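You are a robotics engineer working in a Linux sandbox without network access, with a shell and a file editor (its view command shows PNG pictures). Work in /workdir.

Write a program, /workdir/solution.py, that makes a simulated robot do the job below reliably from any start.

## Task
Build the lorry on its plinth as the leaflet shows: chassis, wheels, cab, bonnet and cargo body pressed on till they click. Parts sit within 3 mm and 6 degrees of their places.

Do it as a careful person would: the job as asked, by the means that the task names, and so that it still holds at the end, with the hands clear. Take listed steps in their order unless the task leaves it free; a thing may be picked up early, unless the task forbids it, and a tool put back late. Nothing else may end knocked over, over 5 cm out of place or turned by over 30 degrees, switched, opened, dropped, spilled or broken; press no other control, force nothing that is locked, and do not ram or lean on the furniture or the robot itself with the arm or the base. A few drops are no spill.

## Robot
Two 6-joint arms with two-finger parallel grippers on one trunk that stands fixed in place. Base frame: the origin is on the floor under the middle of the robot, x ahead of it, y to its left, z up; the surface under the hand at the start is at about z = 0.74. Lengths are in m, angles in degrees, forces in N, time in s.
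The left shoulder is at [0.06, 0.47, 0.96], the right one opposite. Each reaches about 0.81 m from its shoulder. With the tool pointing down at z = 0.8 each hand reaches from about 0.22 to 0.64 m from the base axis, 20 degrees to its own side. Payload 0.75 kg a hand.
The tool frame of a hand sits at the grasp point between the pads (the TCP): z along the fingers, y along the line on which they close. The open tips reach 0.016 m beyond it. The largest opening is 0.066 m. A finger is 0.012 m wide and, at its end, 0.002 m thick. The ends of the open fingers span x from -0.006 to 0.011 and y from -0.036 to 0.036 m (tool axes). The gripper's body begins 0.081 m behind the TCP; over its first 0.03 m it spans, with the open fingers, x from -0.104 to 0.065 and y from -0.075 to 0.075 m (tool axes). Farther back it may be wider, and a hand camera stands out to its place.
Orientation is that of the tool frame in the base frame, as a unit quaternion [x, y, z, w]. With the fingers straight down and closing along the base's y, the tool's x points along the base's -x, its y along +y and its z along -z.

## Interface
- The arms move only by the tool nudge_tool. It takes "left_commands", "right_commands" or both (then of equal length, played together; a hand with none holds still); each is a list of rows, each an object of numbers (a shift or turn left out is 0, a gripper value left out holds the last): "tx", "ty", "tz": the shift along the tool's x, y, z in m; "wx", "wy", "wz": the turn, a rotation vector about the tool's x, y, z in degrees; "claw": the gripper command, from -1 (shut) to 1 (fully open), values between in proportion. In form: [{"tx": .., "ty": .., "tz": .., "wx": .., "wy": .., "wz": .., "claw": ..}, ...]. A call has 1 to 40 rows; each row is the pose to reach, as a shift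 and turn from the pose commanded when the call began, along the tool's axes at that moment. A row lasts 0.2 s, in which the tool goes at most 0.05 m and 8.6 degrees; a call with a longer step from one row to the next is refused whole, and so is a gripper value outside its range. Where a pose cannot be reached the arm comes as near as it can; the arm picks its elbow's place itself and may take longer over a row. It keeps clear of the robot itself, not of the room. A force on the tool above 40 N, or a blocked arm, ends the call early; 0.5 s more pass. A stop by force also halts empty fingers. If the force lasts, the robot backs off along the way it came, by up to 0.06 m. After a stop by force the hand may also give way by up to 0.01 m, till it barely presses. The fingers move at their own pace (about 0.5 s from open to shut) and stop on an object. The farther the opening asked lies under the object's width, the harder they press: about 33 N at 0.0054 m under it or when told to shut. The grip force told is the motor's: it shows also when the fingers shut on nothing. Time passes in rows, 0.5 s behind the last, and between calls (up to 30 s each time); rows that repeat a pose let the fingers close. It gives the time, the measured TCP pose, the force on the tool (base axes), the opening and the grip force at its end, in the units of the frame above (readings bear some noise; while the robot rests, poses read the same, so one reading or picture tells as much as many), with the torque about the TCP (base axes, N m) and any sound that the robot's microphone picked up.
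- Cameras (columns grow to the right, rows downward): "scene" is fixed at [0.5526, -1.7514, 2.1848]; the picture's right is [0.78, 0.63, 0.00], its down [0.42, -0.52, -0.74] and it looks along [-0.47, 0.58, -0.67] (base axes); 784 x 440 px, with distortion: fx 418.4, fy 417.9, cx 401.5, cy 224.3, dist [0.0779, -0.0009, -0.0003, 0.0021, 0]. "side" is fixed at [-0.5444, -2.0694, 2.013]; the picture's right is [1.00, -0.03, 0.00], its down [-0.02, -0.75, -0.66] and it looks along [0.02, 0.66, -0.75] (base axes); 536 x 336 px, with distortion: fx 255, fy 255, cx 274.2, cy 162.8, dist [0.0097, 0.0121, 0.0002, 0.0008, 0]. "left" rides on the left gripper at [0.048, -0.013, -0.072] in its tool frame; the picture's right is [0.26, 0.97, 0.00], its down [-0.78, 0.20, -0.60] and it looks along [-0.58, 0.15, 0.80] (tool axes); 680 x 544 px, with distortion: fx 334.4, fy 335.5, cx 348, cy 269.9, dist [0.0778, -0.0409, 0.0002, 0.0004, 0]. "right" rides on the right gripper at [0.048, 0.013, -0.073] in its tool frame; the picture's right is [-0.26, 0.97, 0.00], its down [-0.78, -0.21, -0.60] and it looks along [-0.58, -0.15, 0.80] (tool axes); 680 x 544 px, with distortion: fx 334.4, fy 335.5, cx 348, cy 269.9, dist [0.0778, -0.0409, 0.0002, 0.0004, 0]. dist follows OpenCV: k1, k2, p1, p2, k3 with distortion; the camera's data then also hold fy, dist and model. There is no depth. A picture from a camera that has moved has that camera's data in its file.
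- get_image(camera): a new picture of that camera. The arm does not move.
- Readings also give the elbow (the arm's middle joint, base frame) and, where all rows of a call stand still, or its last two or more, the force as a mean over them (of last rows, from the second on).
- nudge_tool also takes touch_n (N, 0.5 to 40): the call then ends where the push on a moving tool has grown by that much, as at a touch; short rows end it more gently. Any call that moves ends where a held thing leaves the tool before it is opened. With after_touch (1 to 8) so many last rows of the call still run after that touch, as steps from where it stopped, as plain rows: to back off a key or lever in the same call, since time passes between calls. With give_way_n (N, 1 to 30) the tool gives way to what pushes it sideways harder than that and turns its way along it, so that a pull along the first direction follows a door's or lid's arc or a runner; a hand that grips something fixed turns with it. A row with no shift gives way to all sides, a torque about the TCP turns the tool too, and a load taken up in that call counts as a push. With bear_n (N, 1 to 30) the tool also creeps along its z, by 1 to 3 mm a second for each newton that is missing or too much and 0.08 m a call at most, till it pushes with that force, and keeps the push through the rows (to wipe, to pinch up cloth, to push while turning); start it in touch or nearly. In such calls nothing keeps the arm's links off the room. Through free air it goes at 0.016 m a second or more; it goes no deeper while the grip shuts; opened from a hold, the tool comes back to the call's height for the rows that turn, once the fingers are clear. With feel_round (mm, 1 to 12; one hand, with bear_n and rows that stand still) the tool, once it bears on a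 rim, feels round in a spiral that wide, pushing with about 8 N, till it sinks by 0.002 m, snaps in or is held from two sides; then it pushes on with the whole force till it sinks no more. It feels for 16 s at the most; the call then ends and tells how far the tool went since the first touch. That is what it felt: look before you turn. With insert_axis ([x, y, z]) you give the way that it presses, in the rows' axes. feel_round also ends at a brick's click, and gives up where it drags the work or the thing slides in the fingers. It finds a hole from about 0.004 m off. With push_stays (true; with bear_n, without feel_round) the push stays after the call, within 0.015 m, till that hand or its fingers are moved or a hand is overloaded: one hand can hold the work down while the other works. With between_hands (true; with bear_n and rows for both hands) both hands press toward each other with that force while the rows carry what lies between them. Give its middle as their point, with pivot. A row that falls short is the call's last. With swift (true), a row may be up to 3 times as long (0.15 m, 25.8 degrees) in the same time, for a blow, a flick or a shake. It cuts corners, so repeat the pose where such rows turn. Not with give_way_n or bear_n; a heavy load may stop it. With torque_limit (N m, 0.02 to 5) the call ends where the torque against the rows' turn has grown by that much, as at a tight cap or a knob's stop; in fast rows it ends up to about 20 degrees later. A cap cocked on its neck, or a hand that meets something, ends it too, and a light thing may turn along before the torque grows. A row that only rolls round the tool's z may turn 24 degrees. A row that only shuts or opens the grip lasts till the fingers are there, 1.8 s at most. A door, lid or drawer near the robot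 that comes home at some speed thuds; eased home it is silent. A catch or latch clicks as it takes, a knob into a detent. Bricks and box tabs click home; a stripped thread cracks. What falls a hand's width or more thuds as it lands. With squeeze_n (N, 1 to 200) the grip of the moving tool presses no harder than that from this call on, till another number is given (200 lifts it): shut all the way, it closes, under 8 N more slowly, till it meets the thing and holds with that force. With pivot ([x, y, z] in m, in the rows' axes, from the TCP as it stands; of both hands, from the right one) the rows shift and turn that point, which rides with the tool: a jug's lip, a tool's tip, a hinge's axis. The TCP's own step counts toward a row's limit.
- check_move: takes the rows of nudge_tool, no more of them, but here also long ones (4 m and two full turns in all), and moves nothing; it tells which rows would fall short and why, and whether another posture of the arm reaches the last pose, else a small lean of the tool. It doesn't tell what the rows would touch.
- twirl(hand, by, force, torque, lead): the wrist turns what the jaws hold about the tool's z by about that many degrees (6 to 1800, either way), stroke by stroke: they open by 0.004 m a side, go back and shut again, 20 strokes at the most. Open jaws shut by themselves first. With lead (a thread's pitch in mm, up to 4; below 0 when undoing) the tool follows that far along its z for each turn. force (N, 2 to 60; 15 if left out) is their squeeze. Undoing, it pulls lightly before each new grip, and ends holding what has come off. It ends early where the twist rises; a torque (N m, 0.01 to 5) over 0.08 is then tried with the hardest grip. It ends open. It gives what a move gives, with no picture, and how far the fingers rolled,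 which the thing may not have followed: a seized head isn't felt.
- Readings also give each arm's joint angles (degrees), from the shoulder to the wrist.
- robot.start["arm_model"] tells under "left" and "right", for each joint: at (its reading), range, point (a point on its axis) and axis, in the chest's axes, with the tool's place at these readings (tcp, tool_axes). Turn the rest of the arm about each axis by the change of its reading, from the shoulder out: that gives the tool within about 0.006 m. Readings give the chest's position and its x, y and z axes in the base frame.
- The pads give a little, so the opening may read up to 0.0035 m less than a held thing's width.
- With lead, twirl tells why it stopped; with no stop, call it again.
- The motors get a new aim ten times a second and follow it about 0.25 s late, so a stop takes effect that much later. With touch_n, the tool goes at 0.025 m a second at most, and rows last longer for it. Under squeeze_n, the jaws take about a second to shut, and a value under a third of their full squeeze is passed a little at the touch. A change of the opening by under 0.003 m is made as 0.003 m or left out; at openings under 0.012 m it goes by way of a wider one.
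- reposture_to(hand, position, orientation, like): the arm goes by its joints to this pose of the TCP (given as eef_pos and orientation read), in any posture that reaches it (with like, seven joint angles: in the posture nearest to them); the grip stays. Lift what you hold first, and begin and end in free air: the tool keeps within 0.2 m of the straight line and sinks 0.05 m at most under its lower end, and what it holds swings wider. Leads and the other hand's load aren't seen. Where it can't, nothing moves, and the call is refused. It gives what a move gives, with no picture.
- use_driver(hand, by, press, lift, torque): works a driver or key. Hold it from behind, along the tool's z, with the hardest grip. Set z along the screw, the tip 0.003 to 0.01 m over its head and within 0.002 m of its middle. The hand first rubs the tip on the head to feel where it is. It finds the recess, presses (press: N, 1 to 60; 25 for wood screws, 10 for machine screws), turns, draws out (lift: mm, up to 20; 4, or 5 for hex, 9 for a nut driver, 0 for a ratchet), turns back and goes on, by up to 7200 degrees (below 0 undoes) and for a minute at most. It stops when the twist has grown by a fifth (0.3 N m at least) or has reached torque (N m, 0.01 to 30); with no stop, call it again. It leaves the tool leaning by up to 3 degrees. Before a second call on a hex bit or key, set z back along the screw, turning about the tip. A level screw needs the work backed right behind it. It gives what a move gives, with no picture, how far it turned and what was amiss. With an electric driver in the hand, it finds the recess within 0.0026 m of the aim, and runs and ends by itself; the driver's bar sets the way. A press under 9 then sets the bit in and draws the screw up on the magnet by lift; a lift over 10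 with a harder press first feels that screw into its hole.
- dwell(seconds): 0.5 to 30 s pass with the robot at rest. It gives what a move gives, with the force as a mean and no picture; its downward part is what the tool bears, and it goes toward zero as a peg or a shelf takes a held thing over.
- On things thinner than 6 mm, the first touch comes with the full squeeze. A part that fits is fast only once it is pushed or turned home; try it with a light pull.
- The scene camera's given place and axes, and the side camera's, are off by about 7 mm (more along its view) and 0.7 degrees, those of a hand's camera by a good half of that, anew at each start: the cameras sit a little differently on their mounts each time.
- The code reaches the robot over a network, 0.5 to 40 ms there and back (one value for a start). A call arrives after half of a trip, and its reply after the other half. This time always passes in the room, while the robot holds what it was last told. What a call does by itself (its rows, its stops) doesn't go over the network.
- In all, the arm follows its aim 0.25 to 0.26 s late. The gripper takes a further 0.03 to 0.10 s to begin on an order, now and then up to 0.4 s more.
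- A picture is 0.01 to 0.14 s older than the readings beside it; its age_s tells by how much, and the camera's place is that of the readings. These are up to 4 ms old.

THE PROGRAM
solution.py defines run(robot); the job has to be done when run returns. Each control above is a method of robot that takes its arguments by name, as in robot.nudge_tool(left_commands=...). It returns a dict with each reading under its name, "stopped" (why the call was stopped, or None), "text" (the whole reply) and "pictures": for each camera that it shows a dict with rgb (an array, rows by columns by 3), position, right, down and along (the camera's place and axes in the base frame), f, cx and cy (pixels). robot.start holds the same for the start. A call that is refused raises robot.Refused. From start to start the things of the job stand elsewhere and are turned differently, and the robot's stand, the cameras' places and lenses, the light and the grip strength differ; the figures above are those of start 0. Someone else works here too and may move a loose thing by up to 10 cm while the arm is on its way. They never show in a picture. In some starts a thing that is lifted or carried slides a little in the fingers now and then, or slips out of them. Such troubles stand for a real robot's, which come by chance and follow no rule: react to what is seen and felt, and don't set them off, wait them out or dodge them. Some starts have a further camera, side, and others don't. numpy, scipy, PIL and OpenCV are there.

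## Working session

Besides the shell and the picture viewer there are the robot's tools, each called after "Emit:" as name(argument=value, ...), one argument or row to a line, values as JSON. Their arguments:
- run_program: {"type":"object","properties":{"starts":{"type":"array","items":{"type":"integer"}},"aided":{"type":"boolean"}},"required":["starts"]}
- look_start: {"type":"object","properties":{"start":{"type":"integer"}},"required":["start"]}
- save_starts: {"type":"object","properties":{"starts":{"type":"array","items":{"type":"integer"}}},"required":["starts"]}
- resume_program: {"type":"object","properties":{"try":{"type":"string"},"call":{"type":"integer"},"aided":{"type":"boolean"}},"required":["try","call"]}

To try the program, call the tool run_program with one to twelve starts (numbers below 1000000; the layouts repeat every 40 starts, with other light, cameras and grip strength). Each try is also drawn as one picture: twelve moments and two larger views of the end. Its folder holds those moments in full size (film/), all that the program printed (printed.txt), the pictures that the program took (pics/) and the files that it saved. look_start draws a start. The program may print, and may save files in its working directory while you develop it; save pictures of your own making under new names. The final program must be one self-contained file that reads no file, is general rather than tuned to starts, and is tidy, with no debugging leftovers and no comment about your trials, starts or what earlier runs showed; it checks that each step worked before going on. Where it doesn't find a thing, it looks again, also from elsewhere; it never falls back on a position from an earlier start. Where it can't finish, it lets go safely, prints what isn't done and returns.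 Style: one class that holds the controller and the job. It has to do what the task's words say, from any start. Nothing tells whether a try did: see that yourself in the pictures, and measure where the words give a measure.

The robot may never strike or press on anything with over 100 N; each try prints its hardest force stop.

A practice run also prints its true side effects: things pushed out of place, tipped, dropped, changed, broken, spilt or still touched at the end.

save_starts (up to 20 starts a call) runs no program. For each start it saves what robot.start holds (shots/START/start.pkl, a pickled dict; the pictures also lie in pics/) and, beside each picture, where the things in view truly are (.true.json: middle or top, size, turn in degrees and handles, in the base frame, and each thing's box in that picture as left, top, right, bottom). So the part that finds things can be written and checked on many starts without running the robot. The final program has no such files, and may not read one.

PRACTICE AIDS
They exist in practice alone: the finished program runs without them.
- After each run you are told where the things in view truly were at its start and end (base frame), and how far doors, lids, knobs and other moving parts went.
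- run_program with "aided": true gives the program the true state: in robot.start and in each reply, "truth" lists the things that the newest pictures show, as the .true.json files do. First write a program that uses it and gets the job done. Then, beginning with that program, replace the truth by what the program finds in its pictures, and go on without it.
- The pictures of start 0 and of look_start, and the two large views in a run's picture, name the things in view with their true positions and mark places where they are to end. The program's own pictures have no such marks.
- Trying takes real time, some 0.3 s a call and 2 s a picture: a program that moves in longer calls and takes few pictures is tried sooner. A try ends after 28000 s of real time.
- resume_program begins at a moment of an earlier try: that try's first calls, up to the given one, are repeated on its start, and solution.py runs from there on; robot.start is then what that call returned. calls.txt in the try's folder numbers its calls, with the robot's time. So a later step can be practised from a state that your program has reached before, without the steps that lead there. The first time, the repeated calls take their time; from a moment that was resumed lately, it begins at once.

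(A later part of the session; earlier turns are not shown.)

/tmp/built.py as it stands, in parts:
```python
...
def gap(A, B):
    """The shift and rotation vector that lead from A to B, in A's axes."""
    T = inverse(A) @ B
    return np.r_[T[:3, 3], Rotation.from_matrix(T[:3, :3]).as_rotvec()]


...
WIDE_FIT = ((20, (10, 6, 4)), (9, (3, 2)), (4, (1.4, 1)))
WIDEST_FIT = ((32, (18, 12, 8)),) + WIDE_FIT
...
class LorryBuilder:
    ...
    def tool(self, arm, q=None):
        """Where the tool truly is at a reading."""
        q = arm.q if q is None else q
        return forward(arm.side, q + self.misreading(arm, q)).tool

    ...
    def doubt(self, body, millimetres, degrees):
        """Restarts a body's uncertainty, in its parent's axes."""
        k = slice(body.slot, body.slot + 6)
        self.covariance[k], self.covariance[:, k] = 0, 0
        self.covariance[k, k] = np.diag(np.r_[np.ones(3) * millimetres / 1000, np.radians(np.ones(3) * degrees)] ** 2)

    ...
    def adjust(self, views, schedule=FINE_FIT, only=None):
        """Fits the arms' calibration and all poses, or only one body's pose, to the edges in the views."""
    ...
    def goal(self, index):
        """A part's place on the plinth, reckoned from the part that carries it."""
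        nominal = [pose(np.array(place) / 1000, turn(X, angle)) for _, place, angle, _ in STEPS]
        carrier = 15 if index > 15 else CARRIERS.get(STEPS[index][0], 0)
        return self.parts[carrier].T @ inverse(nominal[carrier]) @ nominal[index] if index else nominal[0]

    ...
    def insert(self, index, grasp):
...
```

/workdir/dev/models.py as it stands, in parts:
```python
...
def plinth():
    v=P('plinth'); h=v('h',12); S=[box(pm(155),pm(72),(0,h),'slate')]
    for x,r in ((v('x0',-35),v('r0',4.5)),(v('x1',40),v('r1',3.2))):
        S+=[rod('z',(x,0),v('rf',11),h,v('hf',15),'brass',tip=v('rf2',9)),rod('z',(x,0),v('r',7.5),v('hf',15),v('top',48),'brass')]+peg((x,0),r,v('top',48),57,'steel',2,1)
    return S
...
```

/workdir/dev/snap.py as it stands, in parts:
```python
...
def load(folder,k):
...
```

View /tmp/p.png

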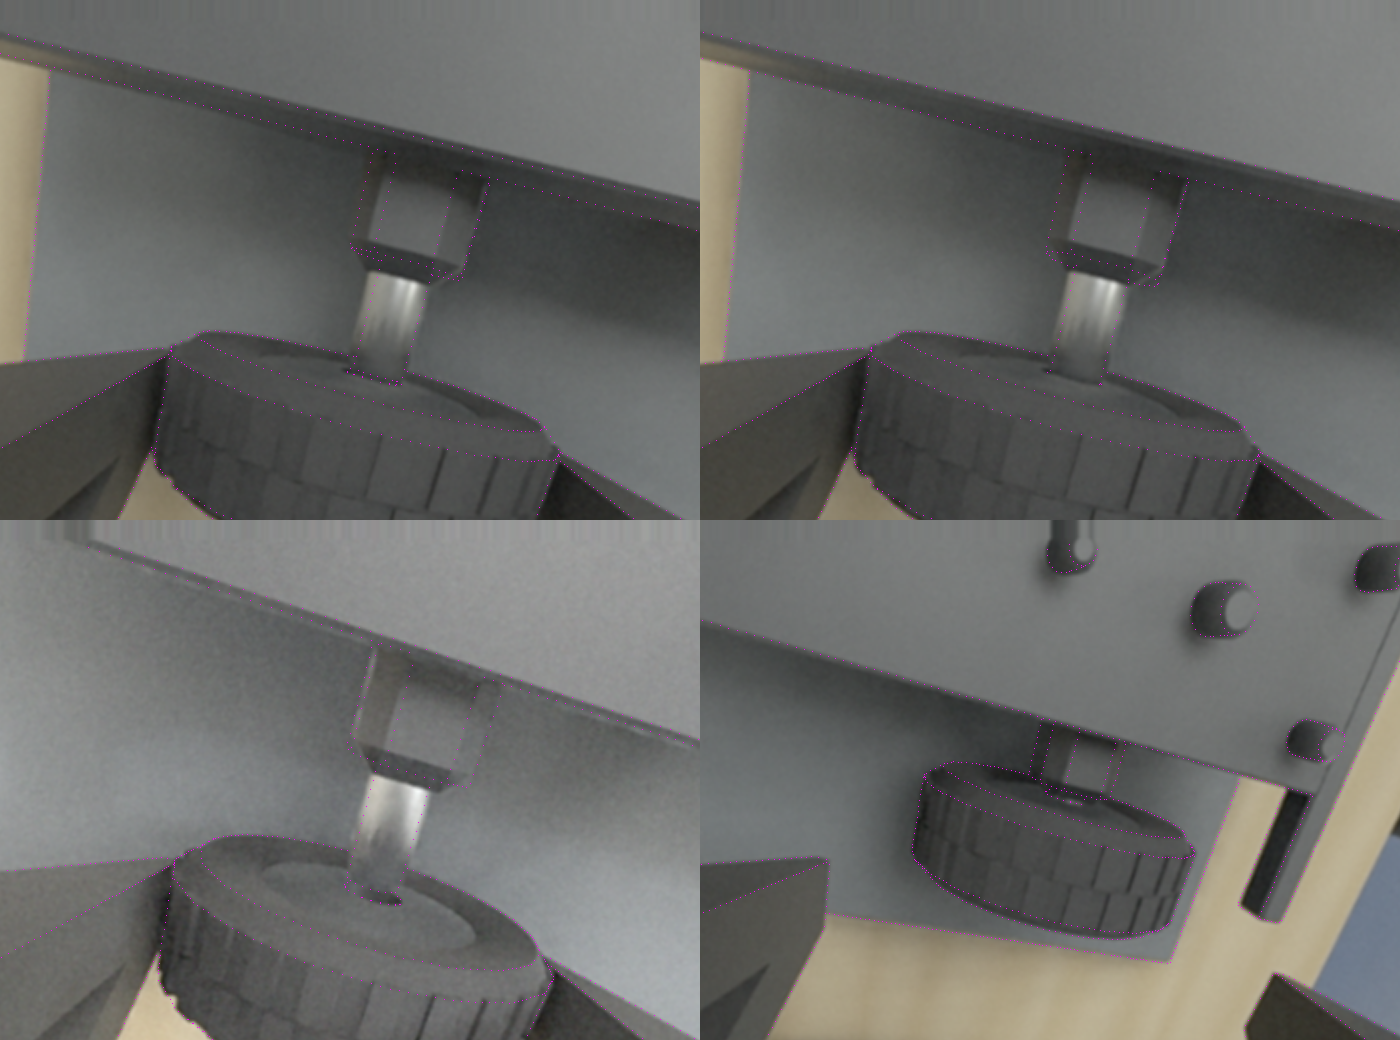

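```bash
cd /workdir/dev; cat > /tmp/a.py <<'EOF'
import sys; sys.path.insert(0,'/workdir/dev')
from snap import *
for f,ks in (('013_start13',(32,36,37,38)),('013_start6',(55,56,57,58,59,60,61)),('013_start11',(38,39,40,41,42))):
  for k in ks:
   for mode in (0,1):
    b,arm,view,tag=load(f,k); ch=b.parts[0]; T0=b.plinth.T.copy(); t0=b.tool(arm)
    if ch.parent is not b.plinth: continue
    ch.T=b.goal(0)
    for j in range(6): b.covariance[arm.slot+j,arm.slot+j]+=np.radians(.1)**2
    b.doubt(b.plinth,(3,3,.1),(.02,.02,1.5)); b.doubt(ch,*((1.5,1.5) if mode else (.05,.05)))
    if arm.held: b.doubt(arm.held,(2,.4,2),(1,3,1))
    b.adjust([view],WIDEST_FIT); b.adjust([view],WIDE_FIT); e=gap(b.goal(0),ch.T); p=gap(T0,b.plinth.T)
    print(f[4:],k,tag,'chas %.2f/%d plin %.2f'%(ch.score,ch.seen,b.plinth.score),*((e[:3]*1e3,np.degrees(e[3:])) if mode else ()),'plinth',p[:2]*1e3,'%.2f'%np.degrees(p[5]),'tool',(b.tool(arm)-t0)[:3,3]*1e3)
EOF
OMP_NUM_THREADS=1 python3 /tmp/a.py | sed 's/  */ /g'
```

```text
start13 32 1 wheel chas 0.57/421 plin 0.84 plinth [-0.36 0.58] 0.10 tool [ 0.09 0.46 -0.02]
start13 32 1 wheel chas 0.57/427 plin 0.85 [-0.68 -0.01 1.36] [ 0.43 -0.65 -0.13] plinth [0.04 0.58] 0.19 tool [0. 0.33 0.06]
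start13 36 2 wheel chas 0.36/187 plin 0.74 plinth [-1.09 0.36] 0.03 tool [-0.79 -0.56 -0.59]
start13 36 2 wheel chas 0.41/182 plin 0.77 [0.19 0.77 1.3 ] [-2.1 -1.47 -0.25] plinth [-1.07 0.61] 0.05 tool [-0.21 -0.1 -1.48]
start13 37 2 wheel chas 0.41/328 plin 0.85 plinth [-0.28 0.28] 0.33 tool [ 0.24 0.28 -1.28]
start13 37 2 wheel chas 0.53/318 plin 0.86 [-0.84 0.74 1.17] [ 2.68 -0.41 0.24] plinth [-0.32 -0.08] 0.09 tool [-0.64 -0.61 0.29]
start13 38 2 wheel chas 0.47/318 plin 0.87 plinth [-0.8 0.42] 0.12 tool [-0.26 -0.12 -0.52]
start13 38 2 wheel chas 0.53/312 plin 0.88 [-0.97 0.63 0.87] [ 2.54 -1.25 0.46] plinth [-0.24 -0.37] 0.07 tool [-0.48 -0.7 0.64]
start6 55 1 wheel chas 0.57/487 plin 0.61 plinth [-1.06 -2.71] 0.58 tool [-0.09 0.09 -0.12]
start6 55 1 wheel chas 0.59/488 plin 0.61 [0.24 1.8 1.53] [0.89 0.25 0.01] plinth [-1.47 -3.23] 0.31 tool [-0.17 0.22 0.22]
start6 56 1 wheel chas 0.66/380 plin 0.39 plinth [ 0.04 -0.4 ] -0.75 tool [-1.42 1.52 -0.27]
start6 56 1 wheel chas 0.67/382 plin 0.40 [ 0.65 0.79 -1.02] [ 1.51 -0.38 0.4 ] plinth [0.1 0.78] -1.84 tool [-1.52 1.51 -0.14]
start6 57 1 wheel chas 0.61/135 plin 0.46 plinth [-0.28 -1.25] -0.81 tool [-0.35 0.81 -0.66]
start6 57 1 wheel chas 0.74/137 plin 0.48 [ 1.05 4.09 -0.41] [1.85 0.39 0.89] plinth [-0.55 -0.98] -1.23 tool [-0.44 0.84 0.27]
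start6 58 1 wheel chas 0.52/887 plin 0.63 plinth [-0.02 -0.49] -0.26 tool [ 0.36 0.35 -0.04]
start6 58 1 wheel chas 0.60/896 plin 0.62 [-0.19 -0.15 1.8 ] [-0.24 0.07 -0.34] plinth [ 0.01 -0.28] -0.18 tool [0.32 0.34 0.43]
start6 59 1 wheel chas 0.61/615 plin 0.65 plinth [-0.31 -1.42] -0.42 tool [ 0.03 -0.23 -0.74]
start6 59 1 wheel chas 0.63/608 plin 0.64 [-0.22 -0.12 0.83] [ 0.48 0.33 -0.51] plinth [-0.11 -0.93] -0.24 tool [ 0.18 -0.03 -0.23]
start6 60 1 wheel chas 0.59/875 plin 0.63 plinth [-0.15 -0.32] -0.09 tool [ 0.12 0.19 -0.35]
start6 60 1 wheel chas 0.62/877 plin 0.64 [-0.09 0.44 1.57] [0.38 0.12 0.13] plinth [-0.26 -0.4 ] -0.23 tool [0.05 0.26 0.26]
start6 61 2 wheel chas 0.00/0 plin 0.00 plinth [0. 0.] 0.00 tool [ 0.52 -0.13 -0.17]
start6 61 2 wheel chas 0.00/0 plin 0.00 [0. 0. 0.] [0. 0. 0.] plinth [0. 0.] 0.00 tool [ 0.52 -0.13 -0.17]
start11 38 1 wheel chas 0.61/652 plin 0.73 plinth [-0.73 -0.57] -0.33 tool [ 0.08 -0.31 0.94]
start11 38 1 wheel chas 0.63/659 plin 0.75 [-0.86 0.5 -0.41] [0.58 0.09 0.19] plinth [-0.29 -0.66] -0.40 tool [-0.07 -0.31 0.64]
start11 39 2 wheel chas 0.00/0 plin 0.00 plinth [0. 0.] 0.00 tool [ 0.78 -0.24 1.19]
start11 39 2 wheel chas 0.00/0 plin 0.00 [0. 0. 0.] [0. 0. 0.] plinth [0. 0.] 0.00 tool [ 0.78 -0.24 1.19]
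start11 40 2 wheel chas 0.00/0 plin 0.00 plinth [0. 0.] 0.00 tool [0.46 0.23 0.31]
start11 40 2 wheel chas 0.00/0 plin 0.00 [0. 0. 0.] [0. 0. 0.] plinth [0. 0.] 0.00 tool [0.46 0.23 0.31]
start11 41 2 wheel chas 0.00/0 plin 0.00 plinth [0. 0.] 0.00 tool [0.15 0.15 0.2 ]
start11 41 2 wheel chas 0.00/0 plin 0.00 [0. 0. 0.] [0. 0. 0.] plinth [0. 0.] 0.00 tool [0.15 0.15 0.2 ]
start11 42 2 wheel chas 0.40/235 plin 0.75 plinth [-0.49 -0.46] 0.05 tool [-0.19 -0.25 0.67]
start11 42 2 wheel chas 0.45/230 plin 0.80 [ 0.58 -0.26 0.57] [-1.71 -1.36 0.57] plinth [-1.13 -0.12] -0.03 tool [ 0.21 0.27 -0.28]
```

```bash
cd /workdir && ls && wc -l src/*.py
```

```text
__pycache__
dev
pics
runs
shots
solution.py
src
start0
   173 src/a_geo.py
   142 src/b_parts.py
   156 src/c_see.py
   134 src/d_arm.py
   236 src/e_state.py
   207 src/f_find.py
   195 src/g_move.py
   132 src/h_plan.py
   419 src/i_job.py
  1794 total
```

```bash
cd /workdir && cat src/a_geo.py src/b_parts.py
```

```text
from types import SimpleNamespace as Record

import cv2
import numpy as np
from scipy.linalg import block_diag
from scipy.spatial import ConvexHull, cKDTree
from scipy.spatial.transform import Rotation

X, Y, Z = np.eye(3)
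QUARTER_TURNS = Rotation.create_group('O').as_matrix()
DIRECTIONS = np.array([[np.sqrt(1 - h * h) * np.cos(2.4 * k), np.sqrt(1 - h * h) * np.sin(2.4 * k), h]
                       for k, h in enumerate(np.linspace(-0.99, 0.99, 100))])


# ---------------------------------------------------------------- poses (4 x 4, metres)

def unit(v):
    return v / np.maximum(np.linalg.norm(v, axis=-1, keepdims=True), 1e-12)


def turn(axis, degrees):
    return cv2.Rodrigues(unit(np.asarray(axis, float)) * np.radians(degrees))[0]


def pose(position=(0, 0, 0), rotation=np.eye(3)):
    T = np.tile(np.eye(4), np.broadcast_shapes(np.shape(position)[:-1], np.shape(rotation)[:-2]) + (1, 1))
    T[..., :3, :3], T[..., :3, 3] = rotation, position
    return T


def inverse(T):
    return pose(-T[:3, :3].T @ T[:3, 3], T[:3, :3].T)


def apply(T, points):
    return np.asarray(points) @ T[:3, :3].T + T[:3, 3]


def step(v):
    """The pose of a shift and a rotation vector."""
    return pose(v[:3], cv2.Rodrigues(np.array(v[3:6], float))[0])


def gap(A, B):
    """The shift and rotation vector that lead from A to B, in A's axes."""
    T = inverse(A) @ B
    return np.r_[T[:3, 3], Rotation.from_matrix(T[:3, :3]).as_rotvec()]


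def adjoint(T):
    """Carries a small motion given in T's own axes into the axes that T is given in."""
    R, p = T[:3, :3], T[:3, 3]
    return np.block([[R, np.cross(p, R.T).T], [np.zeros((3, 3)), R]])


# ---------------------------------------------------------------- shapes: unions of convex solids (millimetres)

def ring(axis, outline, level):
    return np.insert(np.asarray(outline, float), 'xyz'.index(axis), level, axis=1)


def prism(axis, outline, low, high, paint):
    return ring(axis, outline, low), ring(axis, outline, high), paint


def box(x, y, z, paint):
    return prism('z', [(x[0], y[0]), (x[1], y[0]), (x[1], y[1]), (x[0], y[1])], z[0], z[1], paint)


def rod(axis, at, radius, low, high, paint, tip=None):
    """A cylinder or, with a tip radius, a cone."""
    angles = np.arange(20) * np.pi / 10
    circle = np.c_[np.cos(angles), np.sin(angles)] * 1.006
    return ring(axis, at + circle * radius, low), ring(axis, at + circle * (tip or radius), high), paint


def mirrored(solids, axis='y'):
    flip = 1 - 2 * np.eye(3)['xyz'.index(axis)]
    return solids + [(a * flip, b * flip, paint) for a, b, paint in solids]


def shape(solids, spacing=0.001):
    """Face planes for ray casting and points along all edges."""
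    planes, corners, rows = [], [], []
    for index, (a, b, _) in enumerate(solids):
        a, b, n = a / 1000, b / 1000, len(a)
        a2, b2 = np.roll(a, -1, 0), np.roll(b, -1, 0)
        normals = unit(np.vstack([np.cross(b2 - a, b - a2), np.cross(a, a2).sum(0), np.cross(b, b2).sum(0)]))
        corners.append(np.vstack([a, b]))
        middles = np.vstack([(a + a2 + b + b2) / 4, a.mean(0), b.mean(0)])
        normals *= np.sign(((middles - corners[-1].mean(0)) * normals).sum(1))[:, None]
        planes.append(np.c_[normals, (normals * middles).sum(1)][np.arange(22) % (n + 2)])
        for i in range(n):
            for p, q, other in ((a[i], a2[i], n), (b[i], b2[i], n + 1), (a[i], b[i], (i - 1) % n)):
                length = np.linalg.norm(q - p)
                count = max(1, round(length / spacing))
                along = (np.arange(count)[:, None] + 0.5) / count
                facts = np.r_[unit(q - p), normals[i], normals[other], index, length / count]
                rows.append(np.c_[p + along * (q - p), np.tile(facts, (count, 1))])
    rows, every = np.vstack(rows), np.vstack(corners)
    return Record(planes=np.array(planes), corners=corners, paints=np.array([PAINTS.index(s[2]) for s in solids]),
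                  lows=np.array([c.min(0) for c in corners]), highs=np.array([c.max(0) for c in corners]),
                  low=every.min(0), high=every.max(0), size=np.linalg.norm(np.ptp(every, axis=0)),
                  points=rows[:, :3], tangents=rows[:, 3:6],
                  faces=rows[:, 6:12].reshape(-1, 2, 3), solid=rows[:, 12].astype(int), lengths=rows[:, 13],
                  lottery=np.arange(len(rows)) * 0.6180339887 % 1)


def centre(form):
    return (form.low + form.high) / 2


def cast(items, origin, rays):
    """First hit of each ray among (shape, pose) items: distance, item, paint and normal."""
    n = len(rays)
    hit = Record(t=np.full(n, 9.0), item=np.full(n, -1), paint=np.full(n, -1), normal=np.zeros((n, 3)))
    for index, (form, T) in enumerate(items):
        o, d = (origin - T[:3, 3]) @ T[:3, :3], rays @ T[:3, :3]
        slope = 1 / np.where(np.abs(d) < 1e-9, 1e-9, d)
        t0, t1 = (form.low - o) * slope, (form.high - o) * slope
        enter = np.minimum(t0, t1).max(1)
        some = np.flatnonzero((np.maximum(t0, t1).min(1) > np.maximum(enter, 0)) & (enter < hit.t))
        if not len(some):
            continue
        enter, leave = 0, 9
        for k in range(3):
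            t0, t1 = (np.outer(slope[some, k], side[:, k] - o[k]) for side in (form.lows, form.highs))
            enter, leave = np.maximum(enter, np.minimum(t0, t1)), np.minimum(leave, np.maximum(t0, t1))
        ray, solid = np.nonzero(leave > enter)
        ray, pairs = some[ray], np.arange(len(ray))
        rate = (form.planes[solid, :, :3] @ d[ray, :, None])[..., 0]
        reach = (form.planes[..., 3] - form.planes[..., :3] @ o)[solid] / np.where(rate == 0, 1e-12, rate)
        entries = np.where(rate < 0, reach, -9)
        face = entries.argmax(1)
        t = entries[pairs, face]
        good = np.flatnonzero((t > 0) & (t < np.where(rate < 0, 9, reach).min(1)) & (t < hit.t[ray]))
        good = good[np.argsort(-t[good])]
        ray, solid = ray[good], solid[good]
        hit.t[ray], hit.item[ray], hit.paint[ray] = t[good], index, form.paints[solid]
        hit.normal[ray] = form.planes[solid, face[good], :3] @ T[:3, :3].T
    return hit


def aspects(form, count=150):
    """For each of the DIRECTIONS: points that show on a shape from there, their paints and the area that shows."""
    spread = np.outer(np.arange(1, 1200), [0.7548776662, 0.5698402910]) % 1
    corners, seen = np.vstack(form.corners), []
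    for direction in DIRECTIONS:
        across = np.linalg.svd((corners - centre(form)) @ (np.eye(3) - np.outer(direction, direction)), full_matrices=False)[2][:2]
        flat, eye = (corners - centre(form)) @ across.T, centre(form) + 2 * direction
        rays = unit((flat.min(0) + spread * np.ptp(flat, axis=0)) @ across - 2 * direction)
        hit = cast([(form, np.eye(4))], eye, rays)
        some = np.resize(np.flatnonzero(hit.item == 0), count)
        seen.append((eye + rays[some] * hit.t[some, None], hit.paint[some], (hit.item == 0).mean() * np.ptp(flat, axis=0).prod()))
    points, paints, areas = map(np.array, zip(*seen))
    return Record(points=np.float32(points - centre(form)), paints=paints, areas=areas)


def rests(form, is_round):
    """The turns in which a shape lies on one of its large sides, each with the height of its middle."""
    hull, sides = ConvexHull(np.vstack(form.corners)), [[-Z, 0.0]]
    a, b, c = hull.points[hull.simplices.T]
    areas = np.linalg.norm(np.cross(b - a, c - a), axis=1)
    for k in np.argsort(-areas):
        normal = hull.equations[k, :3]
        same = [side for side in sides if (abs(side[0][2] - normal[2]) < 0.3 if is_round else side[0] @ normal > 0.93)]
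        if same:
            same[0][1] += areas[k]
        else:
            sides.append([normal, areas[k]])
    turns = [Rotation.align_vectors([-Z], [normal])[0].as_matrix() for normal, area in sides
             if area > 0.2 * max(side[1] for side in sides) or normal[2] == -1]
    return [(R, -((hull.points - centre(form)) @ R[2]).min()) for R in turns]


# ---------------------------------------------------------------- the kit (millimetres; x to the lorry's rear, z up)

# Log brightness and two log colour ratios of each paint, and how much light and shade spread them.
PALETTE = dict(
    mat=(4.5, -0.33, -0.02, 0.45, 0.07, 0.08), wood=(5.1, 0.10, -0.31, 0.35, 0.06, 0.08),
    slate=(4.8, -0.04, 0.03, 0.4, 0.06, 0.07), brass=(4.2, 0.21, -1.05, 0.6, 0.12, 0.35),
    steel=(5.1, -0.02, -0.05, 0.6, 0.08, 0.1), black=(4.25, -0.045, 0.0, 0.45, 0.07, 0.08),
    hole=(3.5, -0.08, -0.06, 0.45, 0.15, 0.25), tan=(4.95, 0.16, -0.51, 0.45, 0.07, 0.1),
    floor=(4.35, 0.21, -0.56, 0.45, 0.07, 0.12), glass=(4.8, -0.2, 0.13, 0.45, 0.07, 0.12),
    red=(4.6, 0.83, -0.5, 0.45, 0.2, 0.16), grey=(5.0, -0.07, 0.02, 0.4, 0.06, 0.07),
    iron=(4.55, -0.08, 0.01, 0.45, 0.07, 0.08), leather=(4.3, 0.37, -0.46, 0.45, 0.1, 0.12),
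    olive=(4.35, -0.085, -0.42, 0.45, 0.06, 0.12), blue=(4.5, -0.47, 0.68, 0.5, 0.12, 0.16),
    cream=(5.35, 0.02, -0.14, 0.35, 0.06, 0.08), amber=(4.85, 0.42, -0.73, 0.45, 0.2, 0.28),
    stand=(4.45, 0.16, -0.52, 0.5, 0.08, 0.13), tyre=(3.95, -0.02, -0.01, 0.45, 0.07, 0.08),
    grille=(4.0, -0.05, -0.18, 0.55, 0.14, 0.2), finger=(3.8, 0.0, -0.02, 0.5, 0.07, 0.09))
PAINTS = list(PALETTE)
TONES, SPREADS = np.array(list(PALETTE.values()), np.float32).reshape(-1, 2, 3).transpose(1, 0, 2)


def span(half, middle=0.0):
    return middle - half, middle + half


def peg(at, radius, low, high, paint):
    return [rod('z', at, radius, low, high - 1.5, paint), rod('z', at, radius, high - 1.5, high, paint, radius - 0.8)]


def hole(at, radius, level):
    return rod('z', at, radius, level - 0.02, level + 0.02, 'hole')


def bevelled(a, b, top, bottom=0.01):
    """The outline of a rectangle with its upper and lower corners cut."""
    return [(a[0] + bottom, b[0]), (a[1] - bottom, b[0]), (a[1], b[0] + bottom), (a[1], b[1] - top),
            (a[1] - top, b[1]), (a[0] + top, b[1]), (a[0], b[1] - top), (a[0], b[0] + bottom)]


def mat_solids(side):
    """A parts mat with its wheel cradles and, on the right, the slotted holders."""
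    solids = [prism('z', bevelled(span(165), span(165), 4.7, 4.7), 0, 8, 'mat')]
    for offset in (-1, 1):
        solids += [box(span(21, x), span(1.9, 128.2 * side + 11.7 * offset), (8, 25.4), 'stand') for x in CRADLES]
        solids += [box(span(2.8, x + 5.8 * offset), span(30, -18), (8, 16.7), 'stand') for x in HOLDERS if side < 0]
    return solids


def kit_solids():
    kit = {}
    kit['plinth'] = [box(span(155), span(72), (0, 11.7), 'slate')]
    for x, radius in ((-34.8, 4.7), (40.4, 3.3)):
        kit['plinth'] += [rod('z', (x, 0), 10.7, 11.7, 16.3, 'brass', 8), rod('z', (x, 0), 7.9, 16.3, 48, 'brass')]
        kit['plinth'] += peg((x, 0), radius, 48, 57, 'steel')
    kit['chassis'] = [box((-138.4, 144), span(19.9), (14.2, 24), 'black'),
                      box((-144, -138.4), span(43.7), (14.8, 22.8), 'black'), hole((-33, 0), 5.2, 24), hole((42, 0), 3.7, 24)]
    for x in (-98.1, 87.4):
        kit['chassis'] += [prism('y', bevelled(span(7, x), span(7, 7.6), 3.5, 3.5), -30.3, 30.3, 'black'),
                           rod('y', (x, 7.6), 3.3, -44.2, 44.2, 'steel')]
    for x, y, radius in ((-130.3, 12, 2.8), (-130.3, -12, 2.8), (-106.2, 0, 3.3), (-82.1, 0, 2.3), (-47.9, 0, 3.3),
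                         (-11.9, 0, 2.3), (13.1, 12, 2.8), (13.1, -12, 2.8), (62.1, 0, 3.3), (122.2, 0, 2.3)):
        kit['chassis'].append(rod('z', (x, y), radius, 24, 32, 'black', radius - 0.4))
    kit['wheel'] = [rod('z', (0, 0), 25.9, -6.6, 6.6, 'tyre'), rod('z', (0, 0), 15.2, 9, 9.15, 'tan'), hole((0, 0), 4, -9.1)]
    kit['wheel'] += mirrored([rod('z', (0, 0), 25.9, 6.6, 9.1, 'tyre', 23)], 'z')
    kit['radiator'] = [prism('x', bevelled(span(22), (0, 44.2), 6.1), -6.1, 6.1, 'tan'), rod('z', (0, 0), 2.9, 44, 46.8, 'steel'),
                       box(span(6.12), span(18), (6.6, 37.3), 'grille')]
    kit['engine'] = [box(span(21.9), span(12.9), (0, 24.1), 'iron'), box((-20.1, 7.8), span(9), (24.1, 30.3), 'red'),
                     rod('z', (15.3, 0), 6, 24.1, 35, 'black')]
    kit['cab'] = [box(span(29.9), span(45.9), (0, 8.8), 'tan'), box((-20.9, 26.6), span(43.1), (1, 8.9), 'floor'),
                  box((-30, -20.9), span(46), (0.1, 43.9), 'tan'), box((26.6, 30), span(46), (0.1, 72), 'tan'),
                  box((-27.7, -23.3), span(42.3), (43, 43.92), 'floor'), box((26.58, 30.02), span(22), (50.1, 64.1), 'black'),
                  hole((-18.8, 0), 3.4, 8.9), hole((17, 0), 2.5, 8.9), rod('z', (-11.8, -20.9), 2.4, 8.9, 18, 'black')]
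    kit['cab'] += mirrored([box(span(29), (43.1, 46.05), (0.1, 35.9), 'tan'), box((18.3, 29.9), (38.1, 45.9), (0.1, 71.9), 'tan'),
                            rod('z', (23.6, 40.1), 2.4, 71.9, 79, 'tan'), rod('z', (11.8, 14.8), 2, 8.9, 17.5, 'floor'),
                            rod('z', (11.8, 26.8), 2, 8.9, 17.5, 'floor')])
    kit['bonnet'] = [prism('x', bevelled(span(23.4), (43.7, 50), 6.2), -28.3, 35.3, 'tan')]
    kit['bonnet'] += mirrored([box((-28.3, 35.3), (20.4, 23.4), (0, 43.7), 'tan'), box((-28.2, 35.2), (17, 20.4), (6, 43.7), 'tan'),
                               rod('x', (40, 27.7), 5.2, -21.9, -15, 'black', 3), rod('x', (40, 27.7), 5, -22.2, -21.9, 'steel')])
    for (x0, z0), (x1, z1) in (((-35, 12.2), (-23, 22.2)), ((-23, 22.2), (19.1, 22.2)), ((19.1, 22.2), (35.2, 7.1))):
        kit['bonnet'] += mirrored([prism('y', [(x0, z0), (x1, z1), (x1, z1 - 2.5), (x0, z0 - 2.5)], 23.4, 52.1, 'black')])
    kit['steering'] = [rod('z', (0, 0), 7.4, 0, 3.2, 'black'), rod('z', (0, 0), 4.6, 3.2, 36, 'black')]
    for k in range(12):
        corners = [turn(Z, 30 * (k + j))[:2, 0] * radius for j, radius in ((0, 8), (0, 11.9), (1, 11.9), (1, 8))]
        kit['steering'].append(prism('z', corners, 36, 38.3, 'black'))
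    kit['seat'] = [box(span(12), span(12.7), (0, 9.7), 'black'), prism('y', bevelled(span(12), (9.7, 15.5), 2), -13, 13, 'leather'),
                   prism('y', bevelled((5.1, 12), (13, 44), 1.9), -12.2, 12.2, 'leather')]
    kit['windscreen'] = [box(span(2), span(42), (0, 38), 'tan')] + mirrored([box(span(2.02), (1.7, 37.9), (15, 35.1), 'glass')])
    kit['roof'] = [prism('x', [(-46, 0), (46, 0), (46, 8.2), (42.3, 11.6), (15.1, 13.6), (-15.1, 13.6), (-42.3, 11.6), (-46, 8.2)],
                         -29, 29, 'cream')] + [box((-28.2, -22.2), span(2.9, y), (12.6, 16), 'amber') for y in (-13, 0, 13)]
    kit['tank'] = [box(span(8.6), span(18.9), (0, 10), 'black'), prism('y', bevelled(span(9.9), (9.4, 31), 3.7, 3.7), -28, 28, 'grey')]
    kit['tank'] += mirrored([prism('y', bevelled(span(10.1), (9.2, 31.2), 3.8, 3.8), 15.5, 18.6, 'black')])
    kit['cargo'] = [box(span(60), span(49.9), (12.3, 15.9), 'olive'), box((-60.01, -56.1), span(50.01), (12.3, 48), 'olive'),
                    box(span(48), span(20), (0, 12.3), 'olive')] + peg((20, 0), 3.4, 15.9, 29.2, 'steel')
    kit['cargo'] += mirrored([box(span(59.9), (46.4, 50), (12.3, 40.1), 'olive'), box((49, 51.9), (42.2, 46.4), (15.9, 40), 'olive'),
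                              box((56.7, 59.8), (42.2, 46.4), (15.9, 40), 'olive')] + peg((-35, 22), 3.6, 15.9, 26.1, 'olive'))
    kit['drum'] = [rod('z', (0, 0), 14.2, 0, 42.4, 'blue'), hole((0, 0), 4, 0)]
    kit['tailgate'] = [box(span(2), span(46), (0, 26), 'olive')] + mirrored([box(span(2.02), (27.9, 38.2), (17.4, 23.4), 'red')])
    return kit


CRADLES, HOLDERS = (-118.1, -28), (98.3, 140.3)
ROUND = ('wheel', 'steering', 'drum')
REVERSIBLE = ('radiator', 'windscreen', 'tank', 'tailgate')
# The steps that end with a click, each with the point on its part where a fingertip can press it home.
CLICKS = {0: (3, 0, 24), 7: (0, 0, 8.9), 8: (3, 0, 50), 15: (0, 0, 15.9), **dict.fromkeys((1, 2, 3, 4), (0, 0, 9.1))}

# The leaflet's steps: part, its place on the plinth, its turn about x there, and the depth to which it engages.
STEPS = [('chassis', (-1.7, 0, 33.8), 0, 9),
         ('wheel', (-99.8, 39.8, 41.4), -90, 13.5), ('wheel', (85.7, 39.8, 41.4), -90, 13.5),
         ('wheel', (-99.8, -39.8, 41.4), 90, 13.5), ('wheel', (85.7, -39.8, 41.4), 90, 13.5),
         ('radiator', (-132, 0, 57.8), 0, 8), ('engine', (-95.9, 0, 57.8), 0, 8), ('cab', (-30.7, 0, 57.8), 0, 8),
         ('bonnet', (-96.8, 0, 51.8), 0, 50), ('steering', (-42.5, -20.9, 66.7), 0, 9),
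         ('seat', (-18.9, -20.8, 66.7), 0, 9), ('seat', (-18.9, 20.8, 66.7), 0, 9), ('windscreen', (-56.2, 0, 91.8), 0, 10),
         ('roof', (-30.2, 0, 129.8), 0, 7), ('tank', (11.4, 0, 57.8), 0, 8), ('cargo', (90.4, 0, 57.8), 0, 8),
         ('drum', (55.4, 22, 73.7), 0, 10), ('drum', (55.4, -22, 73.7), 0, 10), ('wheel', (110.4, 0, 82.8), 0, 13),
         ('tailgate', (144.7, 0, 73.7), 0, 24)]
CARRIERS = dict(steering=7, seat=7, windscreen=7, roof=7, drum=15, tailgate=15)
ON_RIGHT_MAT = (3, 4, 12, 13, 15, 16, 17, 18, 19)
FINDING_ORDER = (1, 2, 3, 4, 12, 19, 0, 7, 8, 15, 13, 18, 16, 17, 14, 6, 5, 10, 11, 9)
# The steps whose parts come in a cradle or holder: the place on the mat and the turn about x.
STANDS = {1: ((-118.1, 128.2, 34), -90), 2: ((-28, 128.2, 34), -90), 3: ((-118.1, -128.2, 34), 90),
          4: ((-28, -128.2, 34), 90), 12: ((140.3, -18, 8), 0), 19: ((98.3, -18, 8), 0)}

# Where each part can be pinched: the point between the fingertips, the closing axis, the width and a cost.
PINCHES = dict(
    chassis=[((x, 0, 18), Y, 39.8, abs(x + 4) / 20) for x in (-24, -4, 16)],
    wheel=[((0, 0, z), Y, 51.8, z / 4) for z in (0, 2)],
    radiator=[((0, 0, 30), X, 12.2, 0), ((0, 0, 28), Y, 44, 0.3)],
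    engine=[((0, 0, 15), Y, 25.8, 0), ((0, 0, 15), X, 43.8, 0.3)],
    cab=[((0, 0, 35), X, 60, 0), ((-25.5, 0, 34), X, 9.1, 0.6), ((28.3, 0, 62), X, 3.4, 1.5),
         ((0, 32, 34), X, 60, 2), ((0, -32, 34), X, 60, 2)]
    + [((x, y, z), Y, 3, 1.5) for x, z in ((-2, 28), (8, 30)) for y in (-44.5, 44.5)],
    bonnet=[((4, 0, 35), Y, 46.8, 0)],
    steering=[((0, 0, 35.5), Y, 23.5, 0), ((0, 0, 20), Y, 9.2, 1)],
    seat=[((7.5, 0, 38), Y, 24.4, 0), ((5.5, 0, 39), Y, 24.4, 0.4), ((0, 0, 9), Y, 26, 0.5), ((8.5, 0, 33), X, 6.9, 0.5), ((0, 0, 7), X, 24, 0.5)],
    windscreen=[((0, y, 29), X, 4, abs(y) / 40) for y in (-24, 0, 24)],
    roof=[((0, y, 6.5), X, 58, abs(y) / 30) for y in (-20, 0, 20)],
    tank=[((x, 0, 21), Y, 56, abs(x) / 10) for x in (-3, 0, 3)] + [((0, 0, 21), X, 19.8, 0)],
    cargo=[((-58, y, 37), X, 3.9, 0.2 + abs(y) / 40) for y in (-20, 0, 20)]
    + [((x, y, 29), Y, 3.6, abs(x) / 40) for x in (-25, 0, 25) for y in (-48.2, 48.2)],
    drum=[((0, 0, 30), Y, 28.4, 0), ((0, 0, 21), Y, 28.4, 0.3)],
    tailgate=[((0, y, 19), X, 4, abs(y) / 40) for y in (-20, 0, 20)])
```

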